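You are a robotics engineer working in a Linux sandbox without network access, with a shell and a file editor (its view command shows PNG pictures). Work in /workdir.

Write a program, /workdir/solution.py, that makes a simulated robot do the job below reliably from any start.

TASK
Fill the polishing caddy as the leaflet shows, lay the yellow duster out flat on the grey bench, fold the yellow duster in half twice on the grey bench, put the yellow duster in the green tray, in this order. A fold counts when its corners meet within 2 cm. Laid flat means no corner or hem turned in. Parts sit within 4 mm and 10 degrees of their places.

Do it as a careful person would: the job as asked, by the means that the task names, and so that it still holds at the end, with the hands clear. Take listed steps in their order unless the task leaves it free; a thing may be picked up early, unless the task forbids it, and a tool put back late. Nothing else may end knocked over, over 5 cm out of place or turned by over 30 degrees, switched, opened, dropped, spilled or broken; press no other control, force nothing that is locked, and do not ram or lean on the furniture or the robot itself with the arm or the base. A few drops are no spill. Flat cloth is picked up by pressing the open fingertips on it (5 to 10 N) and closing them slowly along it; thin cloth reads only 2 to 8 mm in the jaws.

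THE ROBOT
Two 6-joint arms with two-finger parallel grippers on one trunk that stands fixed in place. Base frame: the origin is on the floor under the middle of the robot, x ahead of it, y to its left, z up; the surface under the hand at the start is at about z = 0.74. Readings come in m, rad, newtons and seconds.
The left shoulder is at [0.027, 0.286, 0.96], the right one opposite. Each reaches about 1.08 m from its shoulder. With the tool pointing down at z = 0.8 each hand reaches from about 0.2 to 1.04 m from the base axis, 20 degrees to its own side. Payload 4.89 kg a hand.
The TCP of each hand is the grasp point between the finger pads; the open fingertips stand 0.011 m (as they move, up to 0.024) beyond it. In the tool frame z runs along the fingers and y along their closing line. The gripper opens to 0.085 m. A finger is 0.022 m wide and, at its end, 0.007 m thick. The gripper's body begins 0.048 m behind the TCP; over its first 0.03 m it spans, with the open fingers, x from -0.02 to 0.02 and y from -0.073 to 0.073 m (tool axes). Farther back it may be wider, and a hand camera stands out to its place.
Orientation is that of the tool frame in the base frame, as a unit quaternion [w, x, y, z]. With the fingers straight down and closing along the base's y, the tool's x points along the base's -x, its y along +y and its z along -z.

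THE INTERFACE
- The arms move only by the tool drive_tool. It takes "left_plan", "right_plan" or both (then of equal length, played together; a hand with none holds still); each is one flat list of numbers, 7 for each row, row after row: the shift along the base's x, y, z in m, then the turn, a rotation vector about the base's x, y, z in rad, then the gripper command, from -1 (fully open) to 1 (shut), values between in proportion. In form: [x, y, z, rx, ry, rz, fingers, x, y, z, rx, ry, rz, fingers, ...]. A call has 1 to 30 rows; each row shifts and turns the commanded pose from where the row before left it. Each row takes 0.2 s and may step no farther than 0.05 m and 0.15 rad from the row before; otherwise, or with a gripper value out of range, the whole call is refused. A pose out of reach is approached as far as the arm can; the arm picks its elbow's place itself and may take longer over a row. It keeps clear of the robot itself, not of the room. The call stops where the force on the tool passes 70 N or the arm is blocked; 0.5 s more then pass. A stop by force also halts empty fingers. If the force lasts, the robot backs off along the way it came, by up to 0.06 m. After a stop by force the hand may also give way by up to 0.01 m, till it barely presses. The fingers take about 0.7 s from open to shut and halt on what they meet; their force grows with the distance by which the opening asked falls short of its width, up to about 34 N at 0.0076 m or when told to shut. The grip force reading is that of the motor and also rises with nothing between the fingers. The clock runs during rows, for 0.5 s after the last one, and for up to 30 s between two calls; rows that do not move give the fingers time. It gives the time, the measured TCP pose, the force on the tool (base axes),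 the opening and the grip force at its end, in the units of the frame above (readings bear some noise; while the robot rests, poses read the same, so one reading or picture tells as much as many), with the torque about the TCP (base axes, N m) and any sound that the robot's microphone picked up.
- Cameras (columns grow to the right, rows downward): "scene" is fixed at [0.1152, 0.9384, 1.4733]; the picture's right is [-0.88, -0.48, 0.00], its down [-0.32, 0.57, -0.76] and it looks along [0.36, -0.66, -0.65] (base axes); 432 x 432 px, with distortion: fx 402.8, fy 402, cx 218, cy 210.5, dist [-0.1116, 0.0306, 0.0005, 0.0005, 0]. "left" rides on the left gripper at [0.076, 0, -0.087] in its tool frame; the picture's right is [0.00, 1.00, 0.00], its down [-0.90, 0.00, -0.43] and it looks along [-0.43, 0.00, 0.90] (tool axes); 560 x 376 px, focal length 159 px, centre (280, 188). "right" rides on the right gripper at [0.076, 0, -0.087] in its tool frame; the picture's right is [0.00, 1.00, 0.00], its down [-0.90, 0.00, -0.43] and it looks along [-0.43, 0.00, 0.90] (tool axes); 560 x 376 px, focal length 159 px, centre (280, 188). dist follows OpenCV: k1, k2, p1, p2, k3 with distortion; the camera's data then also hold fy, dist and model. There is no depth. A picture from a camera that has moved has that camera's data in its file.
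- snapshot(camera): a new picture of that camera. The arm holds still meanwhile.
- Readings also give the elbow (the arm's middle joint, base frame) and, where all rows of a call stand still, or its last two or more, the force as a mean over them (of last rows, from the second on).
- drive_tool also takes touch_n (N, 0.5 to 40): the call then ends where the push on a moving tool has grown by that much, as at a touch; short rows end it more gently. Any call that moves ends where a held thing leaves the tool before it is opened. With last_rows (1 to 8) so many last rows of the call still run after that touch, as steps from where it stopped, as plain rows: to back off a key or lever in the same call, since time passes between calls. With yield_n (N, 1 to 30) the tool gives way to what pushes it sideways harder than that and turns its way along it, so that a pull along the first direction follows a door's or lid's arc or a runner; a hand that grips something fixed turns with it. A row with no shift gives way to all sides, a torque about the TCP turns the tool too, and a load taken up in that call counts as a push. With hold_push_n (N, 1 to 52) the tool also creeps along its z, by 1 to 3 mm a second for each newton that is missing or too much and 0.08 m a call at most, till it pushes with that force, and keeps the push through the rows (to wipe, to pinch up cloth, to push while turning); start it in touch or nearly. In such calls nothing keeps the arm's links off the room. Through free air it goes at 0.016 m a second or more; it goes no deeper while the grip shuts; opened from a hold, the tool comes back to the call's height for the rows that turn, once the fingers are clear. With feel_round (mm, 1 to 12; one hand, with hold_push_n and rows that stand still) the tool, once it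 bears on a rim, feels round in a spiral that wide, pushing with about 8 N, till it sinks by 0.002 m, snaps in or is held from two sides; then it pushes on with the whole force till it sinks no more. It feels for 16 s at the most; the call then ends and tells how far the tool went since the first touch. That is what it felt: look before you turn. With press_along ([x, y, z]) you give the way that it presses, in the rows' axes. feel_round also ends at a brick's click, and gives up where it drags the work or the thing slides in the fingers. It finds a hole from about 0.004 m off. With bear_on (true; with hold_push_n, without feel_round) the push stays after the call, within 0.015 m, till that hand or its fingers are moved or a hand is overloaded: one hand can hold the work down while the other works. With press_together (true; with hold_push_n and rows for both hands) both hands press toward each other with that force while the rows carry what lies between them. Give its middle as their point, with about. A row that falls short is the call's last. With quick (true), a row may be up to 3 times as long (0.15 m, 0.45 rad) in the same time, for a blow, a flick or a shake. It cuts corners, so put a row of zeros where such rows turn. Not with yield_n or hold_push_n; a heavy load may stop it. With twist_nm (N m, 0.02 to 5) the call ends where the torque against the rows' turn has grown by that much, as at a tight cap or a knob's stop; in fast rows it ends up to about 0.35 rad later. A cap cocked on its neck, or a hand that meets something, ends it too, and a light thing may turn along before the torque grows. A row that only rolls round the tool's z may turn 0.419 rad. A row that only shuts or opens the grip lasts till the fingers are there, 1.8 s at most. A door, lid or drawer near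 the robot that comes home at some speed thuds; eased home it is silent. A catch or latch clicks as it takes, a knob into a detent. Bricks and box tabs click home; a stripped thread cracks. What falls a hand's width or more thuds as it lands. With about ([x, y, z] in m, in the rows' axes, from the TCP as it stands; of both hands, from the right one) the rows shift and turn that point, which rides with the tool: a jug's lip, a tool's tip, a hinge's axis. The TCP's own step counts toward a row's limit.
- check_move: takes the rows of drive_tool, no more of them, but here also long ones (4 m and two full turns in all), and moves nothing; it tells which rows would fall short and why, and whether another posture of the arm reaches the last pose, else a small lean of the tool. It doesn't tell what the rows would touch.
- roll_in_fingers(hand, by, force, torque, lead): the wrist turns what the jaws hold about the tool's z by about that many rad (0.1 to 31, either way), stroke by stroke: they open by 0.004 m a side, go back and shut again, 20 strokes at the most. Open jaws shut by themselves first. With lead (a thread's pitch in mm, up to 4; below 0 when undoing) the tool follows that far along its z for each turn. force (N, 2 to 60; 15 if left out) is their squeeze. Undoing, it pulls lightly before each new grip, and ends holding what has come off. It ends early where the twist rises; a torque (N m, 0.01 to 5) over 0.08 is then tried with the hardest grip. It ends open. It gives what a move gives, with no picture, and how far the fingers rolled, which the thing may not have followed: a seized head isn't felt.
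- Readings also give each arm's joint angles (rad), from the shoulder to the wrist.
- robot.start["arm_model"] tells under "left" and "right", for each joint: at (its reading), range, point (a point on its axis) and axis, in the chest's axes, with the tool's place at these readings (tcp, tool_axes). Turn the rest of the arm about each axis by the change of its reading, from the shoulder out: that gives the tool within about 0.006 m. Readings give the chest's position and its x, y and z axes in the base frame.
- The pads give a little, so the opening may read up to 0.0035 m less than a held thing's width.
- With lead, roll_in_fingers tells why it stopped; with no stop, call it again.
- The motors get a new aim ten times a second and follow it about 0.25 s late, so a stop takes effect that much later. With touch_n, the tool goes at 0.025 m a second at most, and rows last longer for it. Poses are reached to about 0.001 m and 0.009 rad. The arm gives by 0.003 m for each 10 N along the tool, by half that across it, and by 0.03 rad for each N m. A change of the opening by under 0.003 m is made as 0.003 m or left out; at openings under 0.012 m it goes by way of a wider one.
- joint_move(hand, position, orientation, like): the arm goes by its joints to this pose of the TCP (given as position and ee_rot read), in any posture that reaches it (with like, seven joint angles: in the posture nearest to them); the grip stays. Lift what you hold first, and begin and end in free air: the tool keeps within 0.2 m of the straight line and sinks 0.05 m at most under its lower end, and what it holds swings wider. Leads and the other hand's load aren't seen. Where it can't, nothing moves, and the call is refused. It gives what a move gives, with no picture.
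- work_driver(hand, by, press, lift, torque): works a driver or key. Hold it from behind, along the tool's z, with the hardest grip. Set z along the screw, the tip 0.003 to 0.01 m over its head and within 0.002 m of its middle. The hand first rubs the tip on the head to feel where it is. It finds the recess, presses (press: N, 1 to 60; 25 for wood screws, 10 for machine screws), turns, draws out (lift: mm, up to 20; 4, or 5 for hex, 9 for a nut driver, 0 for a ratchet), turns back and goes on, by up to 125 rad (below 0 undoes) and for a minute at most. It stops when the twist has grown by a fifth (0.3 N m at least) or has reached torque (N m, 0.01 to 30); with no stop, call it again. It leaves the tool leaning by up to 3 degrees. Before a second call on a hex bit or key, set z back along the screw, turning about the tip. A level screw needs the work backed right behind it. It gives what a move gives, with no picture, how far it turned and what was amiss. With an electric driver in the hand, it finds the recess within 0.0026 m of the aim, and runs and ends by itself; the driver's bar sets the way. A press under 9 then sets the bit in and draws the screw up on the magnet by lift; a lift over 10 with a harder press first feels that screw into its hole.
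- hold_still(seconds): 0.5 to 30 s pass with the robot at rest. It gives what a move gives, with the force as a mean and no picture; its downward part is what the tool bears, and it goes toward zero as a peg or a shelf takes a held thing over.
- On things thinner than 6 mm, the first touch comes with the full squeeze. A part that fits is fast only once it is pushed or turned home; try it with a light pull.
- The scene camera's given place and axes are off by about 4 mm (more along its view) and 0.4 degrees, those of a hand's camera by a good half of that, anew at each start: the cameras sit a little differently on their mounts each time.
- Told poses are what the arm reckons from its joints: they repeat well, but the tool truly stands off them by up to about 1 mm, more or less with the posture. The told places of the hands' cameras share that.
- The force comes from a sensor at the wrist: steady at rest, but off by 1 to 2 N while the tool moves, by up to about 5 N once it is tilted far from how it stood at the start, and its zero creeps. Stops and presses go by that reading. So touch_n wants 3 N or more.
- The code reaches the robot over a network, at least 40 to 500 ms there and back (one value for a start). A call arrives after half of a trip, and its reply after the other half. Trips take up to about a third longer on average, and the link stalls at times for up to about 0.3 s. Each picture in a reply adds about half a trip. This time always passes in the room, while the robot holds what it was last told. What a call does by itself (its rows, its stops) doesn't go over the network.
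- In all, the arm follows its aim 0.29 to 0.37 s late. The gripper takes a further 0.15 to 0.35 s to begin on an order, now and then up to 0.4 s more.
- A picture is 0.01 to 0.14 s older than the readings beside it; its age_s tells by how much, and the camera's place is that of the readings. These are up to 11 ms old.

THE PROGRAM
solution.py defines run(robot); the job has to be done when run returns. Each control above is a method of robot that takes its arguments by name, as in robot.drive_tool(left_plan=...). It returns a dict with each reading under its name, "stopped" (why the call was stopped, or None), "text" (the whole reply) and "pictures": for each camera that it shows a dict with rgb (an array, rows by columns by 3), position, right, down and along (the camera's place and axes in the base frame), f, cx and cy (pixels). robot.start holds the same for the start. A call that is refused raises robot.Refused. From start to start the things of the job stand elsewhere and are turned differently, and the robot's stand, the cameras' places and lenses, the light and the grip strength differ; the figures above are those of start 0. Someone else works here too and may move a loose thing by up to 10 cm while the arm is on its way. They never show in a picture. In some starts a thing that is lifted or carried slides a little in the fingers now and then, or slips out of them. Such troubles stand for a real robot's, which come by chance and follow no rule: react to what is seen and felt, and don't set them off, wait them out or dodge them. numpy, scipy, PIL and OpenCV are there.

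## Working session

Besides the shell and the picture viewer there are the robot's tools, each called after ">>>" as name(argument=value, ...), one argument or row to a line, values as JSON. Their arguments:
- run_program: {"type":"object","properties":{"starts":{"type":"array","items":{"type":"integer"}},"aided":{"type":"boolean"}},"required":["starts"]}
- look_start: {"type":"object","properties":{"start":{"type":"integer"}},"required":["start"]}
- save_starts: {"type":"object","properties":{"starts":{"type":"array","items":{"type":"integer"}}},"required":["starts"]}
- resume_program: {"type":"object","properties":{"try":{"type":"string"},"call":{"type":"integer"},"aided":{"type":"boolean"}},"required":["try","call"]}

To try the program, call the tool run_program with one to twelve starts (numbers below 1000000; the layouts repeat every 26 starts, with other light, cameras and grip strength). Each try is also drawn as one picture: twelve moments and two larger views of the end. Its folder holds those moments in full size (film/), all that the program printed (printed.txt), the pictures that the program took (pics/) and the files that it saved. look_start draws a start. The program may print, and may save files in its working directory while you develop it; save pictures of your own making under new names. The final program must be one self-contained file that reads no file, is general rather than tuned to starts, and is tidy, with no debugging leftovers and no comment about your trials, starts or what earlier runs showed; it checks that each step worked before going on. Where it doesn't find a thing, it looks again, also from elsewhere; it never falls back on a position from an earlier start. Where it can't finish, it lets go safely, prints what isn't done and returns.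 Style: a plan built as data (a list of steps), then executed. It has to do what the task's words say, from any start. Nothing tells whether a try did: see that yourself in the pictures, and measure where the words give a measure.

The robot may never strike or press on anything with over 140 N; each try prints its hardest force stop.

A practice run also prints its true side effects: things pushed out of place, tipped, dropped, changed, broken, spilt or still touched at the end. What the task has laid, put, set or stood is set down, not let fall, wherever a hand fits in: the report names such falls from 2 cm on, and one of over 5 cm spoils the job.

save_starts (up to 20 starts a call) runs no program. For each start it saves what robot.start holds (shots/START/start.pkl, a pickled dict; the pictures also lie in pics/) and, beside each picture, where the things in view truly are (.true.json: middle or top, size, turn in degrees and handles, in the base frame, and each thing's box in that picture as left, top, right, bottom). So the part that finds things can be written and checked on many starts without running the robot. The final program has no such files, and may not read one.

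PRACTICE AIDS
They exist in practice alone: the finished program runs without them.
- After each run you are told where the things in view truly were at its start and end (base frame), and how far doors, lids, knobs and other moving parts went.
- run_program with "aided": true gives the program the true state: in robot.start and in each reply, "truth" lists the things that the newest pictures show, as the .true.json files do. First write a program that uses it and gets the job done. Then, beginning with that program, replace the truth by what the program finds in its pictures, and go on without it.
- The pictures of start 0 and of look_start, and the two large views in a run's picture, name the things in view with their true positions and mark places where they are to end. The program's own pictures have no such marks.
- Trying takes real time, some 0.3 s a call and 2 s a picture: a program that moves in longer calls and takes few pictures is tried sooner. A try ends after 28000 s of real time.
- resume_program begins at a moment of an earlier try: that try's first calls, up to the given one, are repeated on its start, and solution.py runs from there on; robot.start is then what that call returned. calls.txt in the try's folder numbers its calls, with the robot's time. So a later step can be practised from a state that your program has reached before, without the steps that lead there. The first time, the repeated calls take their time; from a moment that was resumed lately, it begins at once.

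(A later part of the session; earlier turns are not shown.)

```bash
cd /workdir; wc -l src/*.py; cat src/p3_duster.py
```

```text
  324 src/p0_core.py
  251 src/p1_sight.py
  300 src/p2_caddy.py
  532 src/p3_duster.py
   61 src/p4_plan.py
 1468 total


SIDE = 0.318
CLOTH_Z = 0.742
SHUT_Z = 0.766
TRAY_SIDE = 0.23
TRAY_Z = 0.762
LEFTWARD = {"left": 1, "right": -1}
AHEAD, LEFT = np.eye(2)
FAR_CORNERS = {hand: AHEAD + LEFT * side for hand, side in LEFTWARD.items()}


def closing_along(way, usual=-0.95):
    """Fingers down and closing along a level direction, turned as near to the usual yaw as that allows."""
    return tool(usual + wrap(bearing(way) - math.pi / 2 - usual, math.pi))


def leaning(axes, way, lean):
    """The same axes with the wrist leaning toward a level direction."""
    return turn(np.cross(UP, at(way, 0)), lean) @ axes


def by_fingertips(xy, z, way, lean):
    """The pose of a shut hand that closes along a level direction and leans that way, with its fingertips here."""
    axes = leaning(closing_along(way), way, lean)
    return at(xy, z) - axes[:, 2] * tip_reach(0), axes


class Outline:
    """The duster as seen from above: its edge, a point every millimetre, and the rectangle round it."""

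    def __init__(self, grid, mask):
        contour = max(cv2.findContours(mask, cv2.RETR_EXTERNAL, cv2.CHAIN_APPROX_NONE)[0], key=cv2.contourArea)
        edge = ndimage.gaussian_filter1d(grid.place(contour[:, 0, ::-1]), 1.5, axis=0, mode="wrap")
        run = np.r_[0, np.linalg.norm(np.diff(edge, axis=0), axis=1).cumsum()]
        self.edge = np.array([np.interp(np.arange(0, run[-1], 0.001), run, values) for values in edge.T]).T
        self.share = cv2.contourArea(contour) * grid.cell ** 2 / SIDE ** 2
        inside = ndimage.distance_transform_edt(cv2.drawContours(np.zeros_like(mask), [contour], 0, 1, -1))
        self.core = grid.place(np.unravel_index(inside.argmax(), inside.shape))
        centre, size, degrees = cv2.minAreaRect(np.float32(self.edge * 1000))
        yaw = wrap(math.radians(degrees), math.pi / 2)
        swapped = round((math.radians(degrees) - yaw) / (math.pi / 2)) % 2
        self.box = Box(np.array(centre) / 1000, yaw, np.array(size[::-1] if swapped else size) / 1000)

    def tip(self, way, reach=40):
        """The point that stands out most in a direction, and the two directions in which the edge leaves it."""
        index = np.argmax(self.edge @ way)
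        arms = [unit(self.edge[(index + step) % len(self.edge)] - self.edge[index]) for step in (-reach, reach)]
        return self.edge[index], *sorted(arms, key=lambda arm: arm @ (way + 0.4 * AHEAD))

    def far_corners(self, share=0.33, lengths=(0.22, 0.36), level=0.8, bulge=0.06):
        """The two corners ahead, if the duster lies open this far, with its edge this straight between them."""
        tips = {h: self.tip(FAR_CORNERS[h])[0] for h in HANDS}
        chord = tips["left"] - tips["right"]
        beyond = ((self.edge - tips["left"]) @ heading(bearing(chord) - math.pi / 2)).max()
        if (self.share > share and lengths[0] < np.linalg.norm(chord) < lengths[1] and unit(chord)[1] > level
                and beyond < bulge and min(tip[0] for tip in tips.values()) > self.edge[:, 0].min() + 0.1):
            return tips

    def far_hem(self):
        return self.far_corners(0.57, (0.24, 0.34), 0.88, 0.022)

    def fits(self, size, short, long, blunt):
        """Whether it is a rectangle of this size, within the given slack for its sides and its corners."""
        gaps = np.linalg.norm(self.edge - self.box.corners()[:, None], axis=-1).min(1)
        excess = self.box.size - size
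        return bool(np.all((excess > -np.array(short)) & (excess < long)) and gaps.max() < blunt)

    def is_open(self, blunt=0.028):
        return self.fits(SIDE, 0.01, 0.012, blunt)

    def is_halved(self):
        return self.fits((SIDE / 2, SIDE), 0.008, (0.009, 0.012), 0.014)

    def is_quartered(self, slack=0.0):
        return self.fits(SIDE / 2, 0.01, np.array((0.015, 0.012)) + slack, 0.016 + slack)


class DusterWork:
    """Lays the duster flat between the board and the tray, folds it and puts it in the tray."""

    def __init__(self, arms, layout):
        self.arms, self.layout = arms, layout
        self.origin = self.tray = self.tray_home = None

    def spot(self, ahead, left):
        """A place on the bench, from the middle of the working space's front edge."""
        return self.origin + (ahead, left)

    def stand_by(self, hand):
        """Takes a hand up and out to its own side; aside first if the other arm is over it."""
        arms = self.arms
        arms.rise(hand, 0.95)
        if arms.place(hand)[2] < 0.94:
            arms.go(hand, (arms.place(hand) + at(0.12 * LEFT * LEFTWARD[hand], 0),))
            arms.rise(hand, 0.95)
        arms.go(hand, (at(self.spot(0.05, 0.4 * LEFTWARD[hand]), 1.0), DOWN, FULL_GAP))

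    def find_tray(self):
        """The rim of the tray."""
        arms = self.arms
        arms.rise("left", 0.95)
        for aside in (0.6, 0.75, 0.45):
            spot = self.layout.board.centre + (-0.02, aside)
            for z, reach, yaws in ((1.05, 0.35, np.arange(-45, 45, 3.0)), (1.0, 0.2, np.arange(-45, 45, 0.75))):
                view = arms.look_down_on("left", spot, z, gap=FULL_GAP)
                grid = Grid(spot - reach, spot + reach, reach / 180)
                green = view.sample(view.match("green"), grid.points(TRAY_Z))
                tray, fit = find_box(grid, green, (TRAY_SIDE, TRAY_SIDE), np.radians(yaws))
                spot = tray.centre
                if fit < 0.25:
                    break
            else:
                self.tray = tray
                return tray
        raise Trouble("the tray was not found")

    def slide_tray(self, tray, goal):
        """Slides the tray over the bench by its near wall."""
        arms = self.arms
        wall = (0.0015 - TRAY_SIDE / 2, 0)
        z = TRAY_Z - 0.011 + tip_reach(0)
        arms.move("left", (at(tray.place(wall), 0.9), tool(tray.yaw - math.pi / 2), 0.022), (at(tray.place(wall), z + 0.02),))
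        arms.go("left", (at(tray.place(wall), z),), touch_n=4)
        arms.go("left", (None, None, 0.0), (None,))
        held = arms.gap("left") > 0.0008 and arms.place("left")[2] < z + 0.004
        if held:
            steps = [Box(tray.centre + share * (goal.centre - tray.centre), tray.yaw + share * (goal.yaw - tray.yaw), tray.size)
                     for share in (0.25, 0.5, 0.75, 1)]
            arms.go("left", *[(at(box.place(wall), z), tool(box.yaw - math.pi / 2)) for box in steps], step=0.02, spin=0.08)
        arms.open("left", gap=0.022)
        arms.rise("left", 0.95)
        return held

    def find_space(self):
        """Finds the bench's front edge beside the board, where the working space begins."""
        corners = self.layout.board.corners()
        self.origin = spot = np.array([corners[:, 0].min(), corners[:, 1].max() + 0.185])
        self.stand_by("right")
        self.arms.rise("left", 0.95)
        view = self.arms.look_down_on("left", spot, 1.0, gap=FULL_GAP)
        grid = Grid(spot - (0.14, 0.17), spot + (0.1, 0.17), 0.001)
        beyond = view.sample(view.match("floor") - view.match("bench"), grid.points(BENCH_Z)).mean(1).cumsum()
        if beyond.max() < 5:
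            raise Trouble("the bench's edge was not found")
        self.origin = np.array([grid.xy[beyond.argmax(), 0, 0], spot[1]])

    def make_room(self):
        """Slides the tray until it stands square beside the working space and leaves it wide enough for the flat duster."""
        self.find_space()
        goal = Box(self.spot(0.15, 0.24 + TRAY_SIDE / 2), 0, (TRAY_SIDE, TRAY_SIDE))
        for _ in range(5):
            tray = self.find_tray()
            if np.abs(tray.corners() - goal.corners()).max() < 0.03:
                return
            if self.slide_tray(tray, goal):
                self.tray_home = self.tray_home or tray
        raise Trouble("there is no room for the duster")

    def return_tray(self):
        for _ in range(5):
            if self.tray_home is None:
                return
            tray = self.find_tray()
            if np.linalg.norm(tray.corners() - self.tray_home.corners(), axis=1).max() < 0.015:
                self.tray_home = None
            else:
                self.slide_tray(tray, self.tray_home)
        raise Trouble("the tray is not back in its place")

    def outline_in(self, view, low, high):
        grid = Grid(np.maximum(low, self.spot(0.002, -9)), high, 0.001)
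        mask = np.uint8(view.sample(view.match("duster"), grid.points(CLOTH_Z)) > 0.5)
        return Outline(grid, mask) if mask.sum() > 2000 else None

    def outline(self, hand="left", places=((0.135, 0, 1.03), (0.17, 0.3, 1.1), (0.17, -0.2, 1.1))):
        """The duster from above, looked for from each place in turn."""
        self.arms.rise(hand, 0.95)
        for ahead, left, z in places:
            view = self.arms.look_down_on(hand, self.spot(ahead, left), z, gap=FULL_GAP)
            shape = self.outline_in(view, self.spot(0, left - 0.42), self.spot(ahead + 0.24, left + 0.42))
            if shape and (abs(shape.core[1] - view.place[1]) < 0.22 or len(places) == 1):
                return shape
        raise Trouble("the duster was not found")

    def pinch(self, spots, gap):
        """Presses the open fingertips on the cloth and shuts them along it; spots hold a place and axes for each hand."""
        arms = self.arms
        arms.travel({h: [(at(xy, 0.88), axes, gap), (at(xy, 0.756 + tip_reach(gap)),)] for h, (xy, axes) in spots.items()})
        arms.follow({h: [(at(xy, BENCH_Z + 0.005),)] for h, (xy, _) in spots.items()}, touch_n=4)
        closing = [(None, None, opening) for opening in np.linspace(gap, 0, math.ceil(gap / 0.015) + 1)]
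        arms.follow({h: [(None,), (None,), *closing, (None,)] for h in spots}, hold_push_n=7)
        return self.tighten(*spots)

    def tighten(self, *hands):
        """Lifts the shut fingers a little; those that halted on the loose cloth with little force are shut anew."""
        arms = self.arms
        eased = {h: 0.004 * (arms.state[h + "_grasp_force"] < 16) for h in hands}
        arms.follow({h: [(arms.place(h) + 0.003 * UP,), (arms.place(h) + 0.005 * UP, None, eased[h]),
                         (arms.place(h) + 0.003 * UP, None, 0.0), (None,), (None,), (arms.place(h) + 0.014 * UP,), (None,)]
                     for h in hands})
        return self.holds(*hands)

    def holds(self, *hands):
        return all(self.arms.asked[h] == 0 and self.arms.gap(h) > 0.0012 for h in hands)

    def carry(self, paths):
        self.arms.travel(paths, step=0.03)
        if not self.holds(*paths):
            raise Trouble("the duster slipped out of the fingers")

    def release(self, *hands, gap=0.04):
        """Opens the fingers and draws them straight back."""
        arms = self.arms
        arms.open(*hands, gap=gap)
        back = {h: arms.place(h) - 0.04 * arms.axes(h)[:, 2] for h in hands}
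        arms.follow({h: [(back[h],), (at(back[h], 0.9), tool(yaw_of(arms.axes(h))))] for h in hands}, step=0.03)

    def leave(self, *hands, gap=0.04):
        """Lets go, clears the view and gives the duster's outline."""
        self.release(*hands, gap=gap)
        self.stand_by("right")
        return self.outline()

    def let_go(self):
        """Lays the duster down well within the bench if a hand still has it, and raises both hands."""
        arms = self.arms
        holding = [h for h in HANDS if self.holds(h)]
        for hand in HANDS:
            if hand not in holding:
                arms.open(hand, gap=0.04)
                self.stand_by(hand)
        if holding:
            middle = np.mean([arms.place(h)[:2] for h in holding], axis=0)
            spots = ((middle, 0.98), (self.spot(0.22, 0), 1.05), (self.spot(0.2, 0), 0.9), (self.spot(0.13, 0), 0.79))
            arms.follow({h: [(at(arms.place(h)[:2] - middle + xy, z),) for xy, z in spots] for h in holding}, step=0.03)
            self.release(*holding)
        for hand in holding:
            self.stand_by(hand)

    def hanging_length(self, yaw):
        """Turns the left hand, and gives how far the duster then seems to hang from it in the right hand's picture."""
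        self.carry({"left": [(None, tool(yaw))] + [(None,)] * 3})
        view = self.arms.look("right")
        aside, depth = np.meshgrid(np.arange(-0.14, 0.14, 0.002), np.arange(0.1, 0.5, 0.002))
        points = self.arms.place("left") + np.dstack([aside, 0 * aside, -depth])
        yellow = view.sample(view.match("duster in shade"), points) > 0.8
        labels, count = ndimage.label(yellow)
        if not count:
            raise Trouble("the duster does not hang from the hand")
        return depth[labels == np.bincount(labels[yellow]).argmax()].max() - tip_reach(0)

    def trail(self):
        """Draws the duster out to the left from the left hand, its lowest corner turned to the rear so that it lies free."""
        arms, start = self.arms, self.spot(0.15, -0.1)
        self.carry({"left": [(at(arms.place("left"), 1.05),), (at(start, 1.24),)]})
        arms.move("right", (at(start, 1.02) + (-0.06, -0.3, 0), tool(math.pi / 2, 1.1)))
        seeming, yaw = max((self.hanging_length(yaw), yaw) for yaw in np.linspace(-2.5, 2.5, 5))
        length = seeming - 0.02
        run = np.clip(length - 0.05, 0.05, 0.2)
        profile = ((0, 0.06), (0, 0.025), (0, 0.025), (0.1, -0.03), (0.1 + run, -0.03 - 0.9 * run))
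        self.carry({"left": [(at(start + LEFT * left, SHUT_Z + length + rise), tool(yaw)) for left, rise in profile]})
        return length

    def make_way(self, hand, spot):
        """Where the other hand waits with its corner near the spot that this hand goes to, it leans away."""
        arms, other = self.arms, "left" if hand == "right" else "right"
        if not self.holds(other):
            return
        tips = arms.fingertips(other)
        away, aside = tips[:2] - spot, heading(bearing(spot - SHOULDERS[hand]) - LEFTWARD[hand] * math.pi / 2)
        if np.linalg.norm(away) < 0.11 or away @ aside < 0.09:
            raise Trouble("the other hand is in the way")
        if np.linalg.norm(away) < 0.18:
            axes = leaning(tool(yaw_of(arms.axes(other))), away, 0.6)
            self.carry({other: [(tips + 0.006 * UP - axes[:, 2] * tip_reach(0), axes)]})

    def take_tips(self, ways):
        """Pinches, with each hand named, the corner that lies farthest in its direction."""
        for gap, inset, least in ((0.04, 0.006, 0.0017), (0.05, 0.012, 0.0017), (0.065, 0.016, 0.0)):
            shape = self.outline() if "left" in ways else self.outline("right", [(0.135, -0.14, 0.98)])
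            spots = {}
            for hand, way in ways.items():
                tip, along, across = shape.tip(way)
                inward = unit(across - along * (across @ along))
                width = (gap / 2 + inset) * math.tan(min(math.acos(np.clip(along @ across, -1, 1)), 1.3))
                spot = tip + along * (gap / 2 + inset) + inward * min(0.008 + inset, width / 2)
                spots[hand] = spot, closing_along(along, -0.95 * LEFTWARD[hand])
                self.make_way(hand, spot)
            if self.pinch(spots, gap) and min(self.arms.gap(h) for h in ways) > least:
                return
            self.release(*ways)
            if len(ways) > 1:
                self.stand_by("right")
        raise Trouble("the corner could not be pinched")

    def take_ends(self, shape):
        """Takes the corner that stands out most in the left hand, and the one that then trails last in the right."""
        level = (shape.edge[:, 0] > self.origin[0] + 0.03) & (np.abs(self.tray.outside(shape.edge) - 0.02) > 0.04)
        way = unit(max([shape.core + 0.001 * AHEAD, *shape.edge[level]] - shape.core, key=np.linalg.norm))
        for _ in range(3):
            self.take_tips({"left": way})
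            if self.trail() > 0.25:
                self.take_tips({"right": -LEFT})
                return
            self.release("left")
            self.stand_by("right")
            way = -LEFT
        raise Trouble("no corner came free")

    def spread(self, end, depth=None):
        """Lifts the duster in both hands, draws it taut and lays it on the bench toward the robot."""
        arms = self.arms
        yaws = {h: math.pi / 2 * (1 if h == "right" and yaw_of(arms.axes(h)) > -0.8 else -1) for h in HANDS}

        def abreast(span, *steps):
            splay = np.interp(span, (0.11, 0.2), (0.55, 0.2))
            return {h: [(at(self.spot(ahead, 0) + heading(angle) * LEFTWARD[h] * span / 2, z),
                         leaning(leaning(tool(yaws[h]), heading(angle) * LEFTWARD[h], splay), -AHEAD, 1.3 * max(ahead, 0)))
                        for ahead, z, angle in steps] for h in HANDS}

        apart, level = arms.place("left") - arms.place("right"), math.pi / 2
        self.carry(abreast(np.linalg.norm(apart) - 0.008, (0.16, 0.93, bearing(apart)),
                           (0.18, 1.0, (bearing(apart) + level) / 2), (0.2, 1.09, level)))
        arms.follow(abreast(0.43, (0.2, 1.09, level)), touch_n=3.5)
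        span = np.linalg.norm(arms.place("left") - arms.place("right")) - 0.008
        top = SHUT_Z + 0.015 + (depth or min(0.305, SIDE ** 2 / (span + 0.05) - 0.01))
        profile = ((0.2, 1.09), (0.31, 1.09), (0.31, top), (0.31, top), (0.21, top - 0.055),
                   (end, max(0.775, top - 0.265 + end)), (end, 0.775))
        self.carry(abreast(span, *((ahead, z, level) for ahead, z in profile)))
        return span

    def hem_spots(self, hem, inward, sideways):
        """A spot inside each corner of the far hem, and the direction from that hem into the cloth."""
        along = unit(hem["left"] - hem["right"])
        into = np.array([-along[1], along[0]])
        return {h: hem[h] + into * inward - along * LEFTWARD[h] * sideways for h in HANDS}, into

    def shake_out(self, hem):
        """Lays the duster down by its far corners, which then unfold over the bench's edge, and wipes it back up."""
        arms = self.arms
        spots, into = self.hem_spots(hem, 0.028, 0.014)
        if not self.pinch({h: (spots[h], closing_along(into, -math.pi / 2)) for h in HANDS}, 0.045):
            raise Trouble("the corners could not be pinched")
        self.spread(-0.03, SIDE - 0.048)
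        hem = self.leave(*HANDS, gap=0.045).far_hem()
        if hem:
            spots, _ = self.hem_spots(hem, 0.022, 0.03)
            span = np.linalg.norm(spots["left"] - spots["right"])
            arms.travel({h: [(at(spots[h], 0.88), DOWN, 0.03), (at(spots[h], 0.772),)] for h in HANDS})
            arms.follow({h: [(at(spots[h], 0.755),)] for h in HANDS}, touch_n=3)
            ends = {h: at(self.spot(SIDE - 0.01, LEFTWARD[h] * span / 2), arms.place(h)[2]) for h in HANDS}
            arms.follow({h: [(None,), (None,), (ends[h],)] for h in HANDS}, step=0.015, hold_push_n=4)
            self.release(*HANDS, gap=0.03)
            self.stand_by("right")

    def lay_flat(self):
        """Passes the duster from corner to corner until a whole hem lies free, and then shakes it out."""
        passed_on = False
        for _ in range(12):
            shape = self.outline()
            if self.holds("right") and (passed_on or shape.far_corners()):
                shape = self.leave("right")
            if shape.is_open():
                return
            if shape.far_hem():
                self.shake_out(shape.far_hem())
                continue
            passed_on = self.holds("right")
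            if passed_on:
                self.take_tips({"left": AHEAD - 0.1 * LEFT})
            elif shape.far_corners():
                self.take_tips(FAR_CORNERS)
            else:
                self.take_ends(shape)
            self.spread(0.06)
            self.release("left")
        raise Trouble("the duster does not lie flat")

    def is_sharp(self, corner, inward):
        """Whether a corner of the square shows from close above as a sharp one."""
        view = self.arms.look_down_on("left", corner, 0.88, -math.pi / 2, FULL_GAP)
        near = self.outline_in(view, corner - 0.07, corner + 0.07)
        return bool(near) and np.dot(*near.tip(-inward, 15)[1:]) > -0.4

    def stroke(self, edge, inward):
        """Strokes a curled edge outward with the shut fingers and presses it down."""
        arms, z = self.arms, BENCH_Z + 0.007 + tip_reach(0)
        arms.move("left", (at(edge + 0.055 * inward, 0.88), DOWN, 0.0), (at(edge + 0.055 * inward, z),))
        arms.go("left", (at(edge + 0.014 * inward, z),), step=0.015)
        arms.go("left", (at(edge + 0.014 * inward, z - 0.012),), touch_n=4)
        arms.rise("left", 0.88)

    def stretch(self, edge, inward):
        """Presses the fingers on the cloth and opens them, so that one holds it while the other wipes over a curled edge."""
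        arms, start = self.arms, edge + 0.048 * inward
        arms.move("left", (at(start, 0.88), closing_along(inward), 0.0), (at(start, 0.762 + tip_reach(0)),))
        arms.go("left", (at(start, 0.755),), touch_n=3)
        z = arms.place("left")[2]
        wipe = [(at(start - inward * gap / 2, z), None, gap) for gap in np.arange(0.008, 0.05, 0.008)]
        arms.go("left", (None,), (None,), *wipe, (None,), (None,), hold_push_n=7)
        arms.rise("left", 0.88)

    def flatten(self, corner, inward):
        """Works on a corner until it is sharp; False if it stays curled."""
        for remedy in (self.stroke, self.stretch):
            if self.is_sharp(corner, inward):
                return True
            remedy(corner, inward)
        return self.is_sharp(corner, inward)

    def smooth_corners(self):
        """Flattens every corner; shaking the duster out anew turns it over, and brings one that is tucked under on top."""
        for last in (False, False, False, True):
            box = self.outline().box
            sharp = all(self.flatten(corner, unit(box.centre - corner)) for corner in box.corners())
            shape = self.outline()
            if sharp and shape.is_open(0.016):
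                return
            if shape.far_hem() and not last:
                self.shake_out(shape.far_hem())
            self.lay_flat()
        raise Trouble("a corner stays turned in")

    def fold_once(self):
        """Pinches the middle of both side hems, lifts till both halves hang together, and draws them down at a low slope."""
        shape = self.outline()
        if not shape.is_open():
            raise Trouble("the duster does not lie flat")
        box, gap = shape.box, 0.045
        half = box.size[1] / 2 - 0.014
        spots = {h: box.place((0, LEFTWARD[h] * half)) for h in HANDS}
        starts = {h: self.spot(0.305, LEFTWARD[h] * (half - 0.002)) for h in HANDS}
        if not self.pinch({h: (spots[h], closing_along(box.axes[0])) for h in HANDS}, gap):
            raise Trouble("the duster could not be pinched")
        touch = CLOTH_Z + SIDE / 2 + 0.008
        profile = [(0, touch + 0.018, 0.2)] * 4 + [(0.05, touch - 0.024, 0.2), (0.12, touch - 0.034, 0.3),
                                                   (0.22, 0.785, 0.6), (0.245, 0.773, 0.6)]
        self.carry({h: [(at(spots[h], 0.86),), (at((spots[h] + starts[h]) / 2, touch + 0.02),)]
                    + [(at(starts[h] - AHEAD * run, z), leaning(closing_along(AHEAD), -AHEAD, lean)) for run, z, lean in profile]
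                    for h in HANDS})
        if not self.leave(*HANDS, gap=0.022).is_halved():
            raise Trouble("the first fold is not even")

    def scoop(self, box, lean, depth, gap=0.045):
        """Slides the lower finger of the leaning left hand under the duster's left edge, and shuts the hand."""
        arms = self.arms
        axes = leaning(closing_along(box.axes[1]), box.axes[1], lean)
        toe = axes[:, 2] * tip_reach(gap) - axes[:, 1] * np.sign(axes[2, 1]) * (gap / 2 + 0.007)
        before, under = (box.place((0.002, box.size[1] / 2 + beyond)) for beyond in (0.012, -depth))
        arms.move("left", (at(before, 0.85) - toe, axes, gap), (at(before, BENCH_Z + 0.01) - toe,))
        arms.go("left", (at(before, BENCH_Z - 0.01) - toe,), touch_n=3)
        arms.go("left", (at(under - toe[:2], arms.place("left")[2] - 0.0005),), step=0.012)
        arms.go("left", (None, None, 0.0), (None,))
        if self.tighten("left"):
            return True
        self.release("left")
        return False

    def lead(self, box, profile):
        """Takes the left fingertips along a rectangle's middle; each point is (way to the left, height, lean)."""
        self.carry({"left": [by_fingertips(box.place((0.002, left)), z, box.axes[1], lean) for left, z, lean in profile]})

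    def turn_end_over(self, box):
        """Lays the gripped left end on the right one; where a layer has stayed behind, lays it back and gives False."""
        held = box.local(self.arms.fingertips("left"))[1]
        self.lead(box, [(0.095, 0.805, 0.3), (0.064, 0.856, 0.0)])
        view = self.arms.look("left")
        corner = Grid((0.052, 0.125), (0.07, 0.148), 0.002)
        behind = np.dstack([box.place(corner.xy), np.full(corner.shape, CLOTH_Z)])
        whole = view.sample(view.match("duster in shade"), behind).mean() < 0.3
        self.lead(box, [(0.001, 0.867, -0.3), (-0.052, 0.848, -0.6), (0.016 - held, 0.808, -0.8), (-0.014 - held, 0.76, -0.8)]
                  if whole else [(0.095, 0.805, 0.3), (held, 0.752, 0.6)])
        self.release("left", gap=0.022)
        return whole

    def pat(self, box):
        """Presses the four corners down on each other with the shut fingers."""
        arms, spot = self.arms, box.place((box.size / 2 - 0.016) * (1, -1))
        arms.move("left", (at(spot, 0.88), DOWN, 0.0), (at(spot, 0.772 + tip_reach(0)),))
        arms.go("left", (at(spot, BENCH_Z - 0.005 + tip_reach(0)),), touch_n=4)
        arms.rise("left", 0.88)

    def fold_again(self):
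        """Takes both layers by the middle of the left end and turns that end over."""
        for lean, depth in ((0.4, 0.012), (0.55, 0.018), (0.3, 0.01), (0.45, 0.016)):
            shape = self.outline()
            if not shape.is_halved():
                raise Trouble("the first fold has not held")
            if self.scoop(shape.box, lean, depth) and self.turn_end_over(shape.box):
                self.pat(self.outline().box)
                if not self.outline().is_quartered():
                    raise Trouble("the second fold is not even")
                return
        raise Trouble("both layers could not be gripped")

    def take_fold(self, box, gap):
        """Pins the folded duster with one fingertip, and draws the other over the bench against its last fold."""
        arms, way = self.arms, at(box.axes[1], 0)
        axes = leaning(closing_along(way), way, 0.15)
        middle = at(box.place((0.002, box.size[1] / 2 + 0.008 - gap / 2)), BENCH_Z) - axes[:, 2] * tip_reach(gap)
        arms.move("left", (middle + 0.12 * UP, axes, gap), (middle + 0.025 * UP,))
        arms.go("left", (middle - 0.005 * UP,), touch_n=4)
        closing = [(arms.place("left") - way * (gap - opening) / 2, None, opening) for opening in np.linspace(gap, 0, 4)]
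        arms.go("left", (None,), (None,), *closing, (None,), hold_push_n=7)
        if self.tighten("left") and arms.gap("left") > 0.0023:
            return True
        self.release("left")
        return False

    def put_in_tray(self):
        """Takes the duster by its last fold and draws it over the rim, so low that its layers stay on each other."""
        tray = self.find_tray()
        for gap in (0.036, 0.04, 0.046):
            box = self.outline().box
            if self.take_fold(box, gap):
                held = box.local(self.arms.fingertips("left"))[1]
                self.lead(tray, [(-0.19, 0.79, 0.5), (-0.13, 0.835, 0.4), (-0.008, 0.835, 0.4), (held - 0.013, 0.784, 0.5),
                                 (held + 0.003, 0.756, 0.6)])
                self.release("left", gap=0.022)
                self.pat(self.check_tray())
                return
        raise Trouble("the folded duster could not be gripped")

    def check_tray(self):
        tray = self.find_tray()
        shape = self.outline_in(self.arms.look("left"), tray.centre - 0.25, tray.centre + 0.25)
        if not shape or tray.outside(shape.edge).max() > 0:
            raise Trouble("the duster is not in the tray")
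        if not shape.is_quartered(0.004):
            raise Trouble("the duster has not stayed folded")
        return shape.box
```

```bash
cd /workdir; cat src/p0_core.py; cat src/p4_plan.py; nproc; free -g
```

```text
"""Fills the polishing caddy, then lays the duster flat, folds it twice and puts it in the tray."""
import collections
import copy
import functools
import itertools
import math

import cv2
import numpy as np
from scipy import ndimage, optimize
from scipy.spatial.transform import Rotation

DOWN = np.array([[-1.0, 0, 0], [0, 1, 0], [0, 0, -1]])
UP = np.array([0.0, 0, 1])
FULL_GAP = 0.085
HANDS = ("left", "right")
CAMERA = np.array([0.076, 0, -0.087])
SHOULDERS = {"left": np.array([0.06, 0.42]), "right": np.array([0.06, -0.42])}
CLEAR_ROWS = 203

BENCH_Z = 0.74
BOARD_Z = 0.749
CADDY_Z = 0.773
POCKET_Z = 0.755
BOARD_SIZE = (0.33, 0.28)
CADDY_SIZE = (0.128, 0.232)

# Each paint is one or more boxes of log(red / green), log(green / blue) and log(brightness), the bench being zero.
PAINTS = {
    "bench": [(-0.03, 0.04, -0.02, 0.05, -0.35, 0.2)],
    "board": [(0.1, 0.25, 0.13, 0.36, -0.15, 0.7)],
    "caddy": [(0.27, 0.65, 0.12, 0.6, -1.6, 0.55)],
    "floor": [(0.05, 0.25, 0.25, 0.7, -1.0, 0.0)],
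    "duster": [(0.08, 0.3, 0.5, 2.0, -0.9, 0.9)],
    "duster in shade": [(0.1, 0.42, 0.6, 2.0, -2.2, 0.9)],
    "green": [(-0.7, -0.1, 0.03, 0.45, -1.4, 0.5)],
    "steel": [(-0.02, 0.04, -0.06, 0.0, -0.8, 0.35), (0.0, 0.18, -0.03, 0.25, -0.9, -0.35)],
    "paper": [(0.04, 0.12, 0.14, 0.35, 0.1, 0.7), (0.1, 0.24, 0.22, 0.45, -0.6, 0.1)],
    "cream": [(-0.02, 0.08, 0.0, 0.16, 0.5, 1.2), (0.05, 0.2, 0.1, 0.35, -0.3, 0.5)],
    "red": [(0.65, 2.0, -0.05, 0.3, -0.7, 0.9), (0.3, 0.7, -0.05, 0.08, 0.3, 0.9)],
    "metal": [(-0.03, 0.2, -0.03, 0.25, -1.2, 0.0), (-0.03, 0.06, -0.03, 0.06, 0.0, 1.2)],
    "handle": [(0.3, 0.42, 0.45, 0.65, -0.4, 0.6)],
    "brass": [(0.3, 0.5, 0.8, 2.0, -0.7, 0.5)],
    "bristle": [(0.15, 0.24, 0.11, 0.22, -0.4, 0.05), (0.12, 0.3, 0.12, 0.32, -1.0, -0.4)],
    "orange": [(0.38, 0.75, 0.55, 1.8, -0.4, 0.9)],
    "black": [(-0.05, 0.25, -0.05, 0.2, -2.5, -0.4), (-0.03, 0.1, -0.05, 0.06, -0.4, 0.1)],
    "blue": [(-0.8, -0.1, -0.7, -0.17, -1.3, 0.7)],
    "white": [(-0.06, 0.06, -0.1, 0.1, 0.4, 1.2), (0.0, 0.22, 0.0, 0.36, -0.5, 0.4)],
}


class Trouble(Exception):
    """A step cannot be finished."""


def unit(v):
    v = np.asarray(v, float)
    return v / max(np.linalg.norm(v), 1e-12)


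def turn(axis, angle):
    return Rotation.from_rotvec(unit(axis) * angle).as_matrix()


def at(xy, z):
    return np.array([xy[0], xy[1], z], float)


def heading(angle):
    return np.stack([np.cos(angle), np.sin(angle)], -1)


def bearing(v):
    return math.atan2(v[1], v[0])


def wrap(angle, period=2 * math.pi):
    return (angle + period / 2) % period - period / 2


def upright_to(axis):
    """The shortest turn that takes the vertical to this axis."""
    return turn(np.cross(UP, axis) + [1e-9, 0, 0], math.acos(np.clip(axis[2], -1, 1)))


def tool(yaw=0.0, pitch=0.0):
    """Fingers down, turned by yaw; a positive pitch swings the fingertips away from the camera's side."""
    return turn(UP, yaw) @ turn([0, 1, 0], -pitch) @ DOWN


def yaw_of(axes):
    return wrap(bearing(axes[:, 1]) - math.pi / 2)


def tip_reach(gap):
    """How far the fingertips stand beyond the TCP at this opening."""
    sine = min(gap, FULL_GAP) / 2 / 0.0573 - 0.093
    return 0.011 + 0.0573 * (math.sqrt(1 - sine * sine) - 0.761)


def between(axes, goal, shares):
    """The turns that take the hand these shares of the way to new axes, never swinging round by the back."""
    swing = yaw_of(goal) - yaw_of(axes)
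    tilt = Rotation.from_matrix(turn(UP, -swing) @ goal @ axes.T).as_rotvec()
    return Rotation.from_rotvec(np.outer(shares, UP * swing)) * Rotation.from_rotvec(np.outer(shares, tilt))


def hand_boxes(gap):
    """The hand as boxes in its own axes: the two far corners of each."""
    spans = [(-0.011, 0.011, gap / 2 + 0.013, -0.025, tip_reach(gap)), (-0.015, 0.015, gap / 2 + 0.033, -0.06, -0.024),
             (-0.02, 0.02, 0.072, -0.095, -0.06), (-0.057, 0.04, 0.04, -0.25, -0.08), (0.04, 0.1, 0.025, -0.13, -0.082)]
    return np.array([[(back, -side, high), (front, side, low)] for back, front, side, high, low in spans])


def clearance(place, axes, boxes, points):
    """How near boxes that ride with the hand come to any of the points; negative where they would strike one."""
    local = ((points - place) @ axes)[:, None]
    beyond = np.maximum(boxes[:, 0] - local, local - boxes[:, 1])
    return (np.linalg.norm(beyond.clip(0), axis=-1) + beyond.max(-1).clip(None, 0)).min()


def lowest(place, axes, boxes):
    return place[2] + (boxes * axes[2]).min(1).sum(1).min()


class Grid:
    """A map of a part of the bench: rows run along x, columns along y."""

    def __init__(self, low, high, cell):
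        self.low, self.cell = np.array(low, float), cell
        self.shape = tuple(int(round(n)) + 1 for n in (np.array(high) - self.low) / cell)
        self.xy = self.low + np.moveaxis(np.indices(self.shape), 0, -1) * cell

    def points(self, z):
        return np.dstack([self.xy, np.full(self.shape, z)])

    def place(self, row_column):
        return self.low + np.asarray(row_column) * self.cell

    def index(self, xy):
        return (np.asarray(xy)[..., :2] - self.low) / self.cell


class Box:
    """A level rectangle."""

    def __init__(self, centre, yaw, size):
        self.centre, self.yaw, self.size = np.array(centre[:2], float), yaw, np.array(size, float)
        self.axes = np.array([heading(yaw), heading(yaw + math.pi / 2)])

    def place(self, local):
        return self.centre + np.asarray(local) @ self.axes

    def local(self, points):
        return (np.asarray(points)[..., :2] - self.centre) @ self.axes.T

    def outside(self, points):
        """How far the points lie beyond the edge; negative within."""
        return (np.abs(self.local(points)) - self.size / 2).max(-1)

    def corners(self):
        return self.place(np.array([[1, 1], [-1, 1], [-1, -1], [1, -1]]) * self.size / 2)


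class View:
    """One picture of a hand's camera."""

    def __init__(self, data):
        self.rgb = np.asarray(data["rgb"])
        self.place = np.array(data["position"], float)
        self.axes = np.array([data["right"], data["down"], data["along"]], float)
        self.focal = float(data["f"])
        self.centre = np.array([data["cx"], data["cy"]], float) - 0.5
        self.pixels = np.dstack(np.indices(self.rgb.shape[:2])[::-1])
        self.colour = self.rgb.astype(np.float32) / self.grey().astype(np.float32)
        red, green, blue = np.moveaxis(np.log(self.colour + 0.03), 2, 0)
        self.tone = np.dstack([red - green, green - blue, np.maximum(np.maximum(red, green), blue)])
        burnt_out = self.rgb[..., :2] > 247
        self.tone[..., :2][burnt_out] = self.tone[..., :2][burnt_out].clip(0.02)
        self.matches, self.behind = {}, None

    def remounted(self, mount):
        """The same picture with the camera shifted and turned in its own axes."""
        view = copy.copy(self)
        view.place = self.place + mount[:3] @ self.axes
        view.axes = Rotation.from_rotvec(mount[3:]).as_matrix() @ self.axes
        return view

    def grey(self):
        """The colour of the bench in this picture."""
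        x = self.on_plane(self.pixels[:CLEAR_ROWS:3, ::3], BENCH_Z)[..., 0]
        seen = self.rgb[:CLEAR_ROWS:3, ::3].astype(float)
        on_bench = (x > 0.45) & (x < 0.9)
        seen = seen[on_bench] if on_bench.sum() > 300 else seen.reshape(-1, 3)
        grey = np.array([140.0, 138, 132])
        for reach in (0.25, 0.15, 0.08):
            ratio = seen / grey
            near = (np.ptp(ratio, axis=1) < reach * ratio.max(1)) & (ratio.max(1) > 0.4) & (seen.max(1) < 235)
            if near.sum() > 10:
                grey = np.median(seen[near], axis=0)
        return grey

    def match(self, paint):
        """How well each pixel fits a paint, from 0 to 1."""
        if paint not in self.matches:
            fits = []
            for box in np.array(PAINTS[paint], np.float32):
                miss = np.maximum(box[::2] - self.tone, self.tone - box[1::2]).clip(0) / np.float32([0.04, 0.04, 0.12])
                fits.append(np.exp(-0.5 * (miss ** 2).sum(-1)))
            self.matches[paint] = np.max(fits, axis=0)
        return self.matches[paint]

    def project(self, points):
        q = (np.asarray(points, float) - self.place) @ self.axes.T
        return q[..., :2] / np.maximum(q[..., 2:], 1e-4) * self.focal + self.centre

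    def rays(self, pixels):
        n = (np.asarray(pixels, float) - self.centre) / self.focal
        return np.concatenate([n, np.ones_like(n[..., :1])], -1) @ self.axes

    def on_plane(self, pixels, z):
        d = self.rays(pixels)
        return self.place + d * ((z - self.place[2]) / np.minimum(d[..., 2:], -1e-6))

    def sample(self, image, points):
        """The image at a two-dimensional array of points; zero where they are out of sight."""
        px = self.project(points).astype(np.float32)
        return cv2.remap(image, px[..., 0], px[..., 1], cv2.INTER_LINEAR)


class Arms:
    """Moves the hands along paths of poses and keeps the newest readings."""

    def __init__(self, robot):
        self.robot = robot
        self.state = robot.start
        self.asked = {h: 0.0 if self.gap(h) < 0.012 else self.gap(h) for h in HANDS}
        self.mount = {h: np.zeros(6) for h in HANDS}

    def place(self, hand):
        return np.array(self.state[hand + "_position"], float)

    def axes(self, hand):
        w, x, y, z = self.state[hand + "_ee_rot"]
        return Rotation.from_quat([x, y, z, w]).as_matrix()

    def gap(self, hand):
        return self.state[hand + "_finger_gap"]

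    def fingertips(self, hand):
        return self.place(hand) + self.axes(hand)[:, 2] * tip_reach(self.asked[hand])

    def look(self, camera):
        return View(self.robot.snapshot(camera=camera)["pictures"][camera]).remounted(self.mount[camera])

    def rows(self, paths, step=0.048, spin=0.14):
        """Rows that take each hand through its waypoints (place, axes, opening; None keeps it), in step."""
        now = {h: (self.place(h), self.axes(h), self.asked[h]) for h in paths}
        rows = {h: [] for h in paths}
        for waypoints in zip(*paths.values()):
            then = {h: [old if new is None else new for old, new in zip(now[h], (*waypoint, None, None))]
                    for h, waypoint in zip(paths, waypoints)}
            shifts = {h: np.subtract(then[h][0], now[h][0]) for h in paths}
            n = max(1, *(math.ceil(max(np.linalg.norm(shifts[h]) / step,
                                       between(now[h][1], then[h][1], [0.01]).magnitude()[0] * 100 / spin)) for h in paths))
            for h in paths:
                turned = between(now[h][1], then[h][1], np.linspace(0, 1, n + 1))
                grip = float(np.clip(1 - 2 * then[h][2] / FULL_GAP, -1, 1))
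                rows[h] += [[*(shifts[h] / n).tolist(), *r, grip] for r in (turned[1:] * turned[:-1].inv()).as_rotvec().tolist()]
            now = then
        return rows

    def reaches(self, paths):
        rows = self.rows(paths, step=0.25, spin=0.6)
        try:
            reply = self.robot.check_move(**{h + "_plan": sum(r, []) for h, r in rows.items()})
        except self.robot.Refused:
            return False
        return "short" not in reply["text"]

    def follow(self, paths, step=0.048, spin=0.14, **options):
        """Drives the paths; False where the robot stopped on the way."""
        rows = self.rows(paths, step, spin)
        for first in range(0, len(next(iter(rows.values()))), 30):
            part = {h: r[first:first + 30] for h, r in rows.items()}
            try:
                self.state = self.robot.drive_tool(**{h + "_plan": sum(r, []) for h, r in part.items()}, **options)
            except self.robot.Refused as refusal:
                raise Trouble(f"a move was refused: {refusal}") from refusal
            for h, r in part.items():
                self.asked[h] = (1 - r[-1][6]) * FULL_GAP / 2
            if self.state["stopped"]:
                return False
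        return True

    def go(self, hand, *waypoints, **options):
        return self.follow({hand: waypoints}, **options)

    def travel(self, paths, **options):
        """Drives the paths through free air, and has to arrive."""
        if not self.follow(paths, **options):
            raise Trouble(self.state["stopped"])
        for h, path in paths.items():
            places = [waypoint[0] for waypoint in path if waypoint[0] is not None]
            if places and np.linalg.norm(self.place(h) - places[-1]) > 0.012:
                raise Trouble(f"the {h} hand fell short of its aim")

    def move(self, hand, *waypoints, **options):
        self.travel({hand: waypoints}, **options)

    def open(self, *hands, gap):
        for _ in range(3):
            if self.follow({h: [(None, None, gap), (None,)] for h in hands}):
                return

    def rise(self, hand, z):
        if self.place(hand)[2] < z - 0.005:
            self.go(hand, (at(self.place(hand), z),))

    def look_down_on(self, hand, xy, z, yaw=0.0, gap=None):
        """A picture with the camera straight over a spot, and the TCP at this height."""
        axes = tool(yaw)
        self.move(hand, (at(xy[:2] - (axes @ CAMERA)[:2], z), axes, gap))
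        return self.look(hand)


Step = collections.namedtuple("Step", "name action recover needs again")
LEAFLET_ORDER = (WOOL, TIN, CREAM, RED, BRUSH, OIL, POLISH)
TRIES = 7
PATIENCE = 2400


def plan(caddy, duster):
    """The job. Each step checks its own result, and names the step it needs and the one to go back to if it fails."""
    find, check, room, back = "find the caddy", "check the caddy", "make room on the bench", "slide the tray back"
    flat, once, twice = "lay the duster flat", "fold the duster once", "fold the duster a second time"
    tray = "put the duster in the tray"
    return [
        Step(find, caddy.find_caddy, caddy.raise_hands, None, find),
        *(Step(f"put the {part.name} in the caddy", functools.partial(caddy.fill, part),
               functools.partial(caddy.let_go, part), find, None) for part in LEAFLET_ORDER),
        Step(check, caddy.check, caddy.raise_hands, find, None),
        Step(room, duster.make_room, duster.let_go, find, room),
        Step(flat, duster.lay_flat, duster.let_go, room, room),
        Step("smooth the duster's corners", duster.smooth_corners, duster.let_go, flat, None),
        Step(once, duster.fold_once, duster.let_go, flat, room),
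        Step(twice, duster.fold_again, duster.let_go, once, room),
        Step(tray, duster.put_in_tray, duster.let_go, twice, room),
        Step(back, duster.return_tray, duster.let_go, find, back),
        Step("check the duster in the tray", duster.check_tray, duster.let_go, tray, room),
        Step("take the hands away", caddy.raise_hands, caddy.raise_hands, None, None),
    ]


def attempt(name, action):
    """Whether an action came to its end; says why if it did not."""
    try:
        action()
    except (Trouble, ValueError, IndexError) as trouble:
        print(f"{name}: {trouble}")
        return False
    return True


def run(robot):
    arms = Arms(robot)
    caddy = CaddyWork(arms)
    steps = plan(caddy, DusterWork(arms, caddy.layout))
    names = [step.name for step in steps]
    done, failures, index = set(), collections.Counter(), 0
    while index < len(steps):
        step = steps[index]
        index += 1
        if step.needs and step.needs not in done:
            continue
        if attempt(step.name, step.action):
            done.add(step.name)
            continue
        attempt("letting go", step.recover)
        failures[step.name] += 1
        if step.again and failures[step.name] < TRIES and arms.state["time"] < PATIENCE:
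            index = names.index(step.again)
            done -= set(names[index:])
    undone = [name for name in names if name not in done]
    print("Not done: " + "; ".join(undone) + "." if undone else "The job is done.")
2
               total        used        free      shared  buff/cache   available
Mem:               3           0           3           0           0           3
Swap:              0           0           0
```

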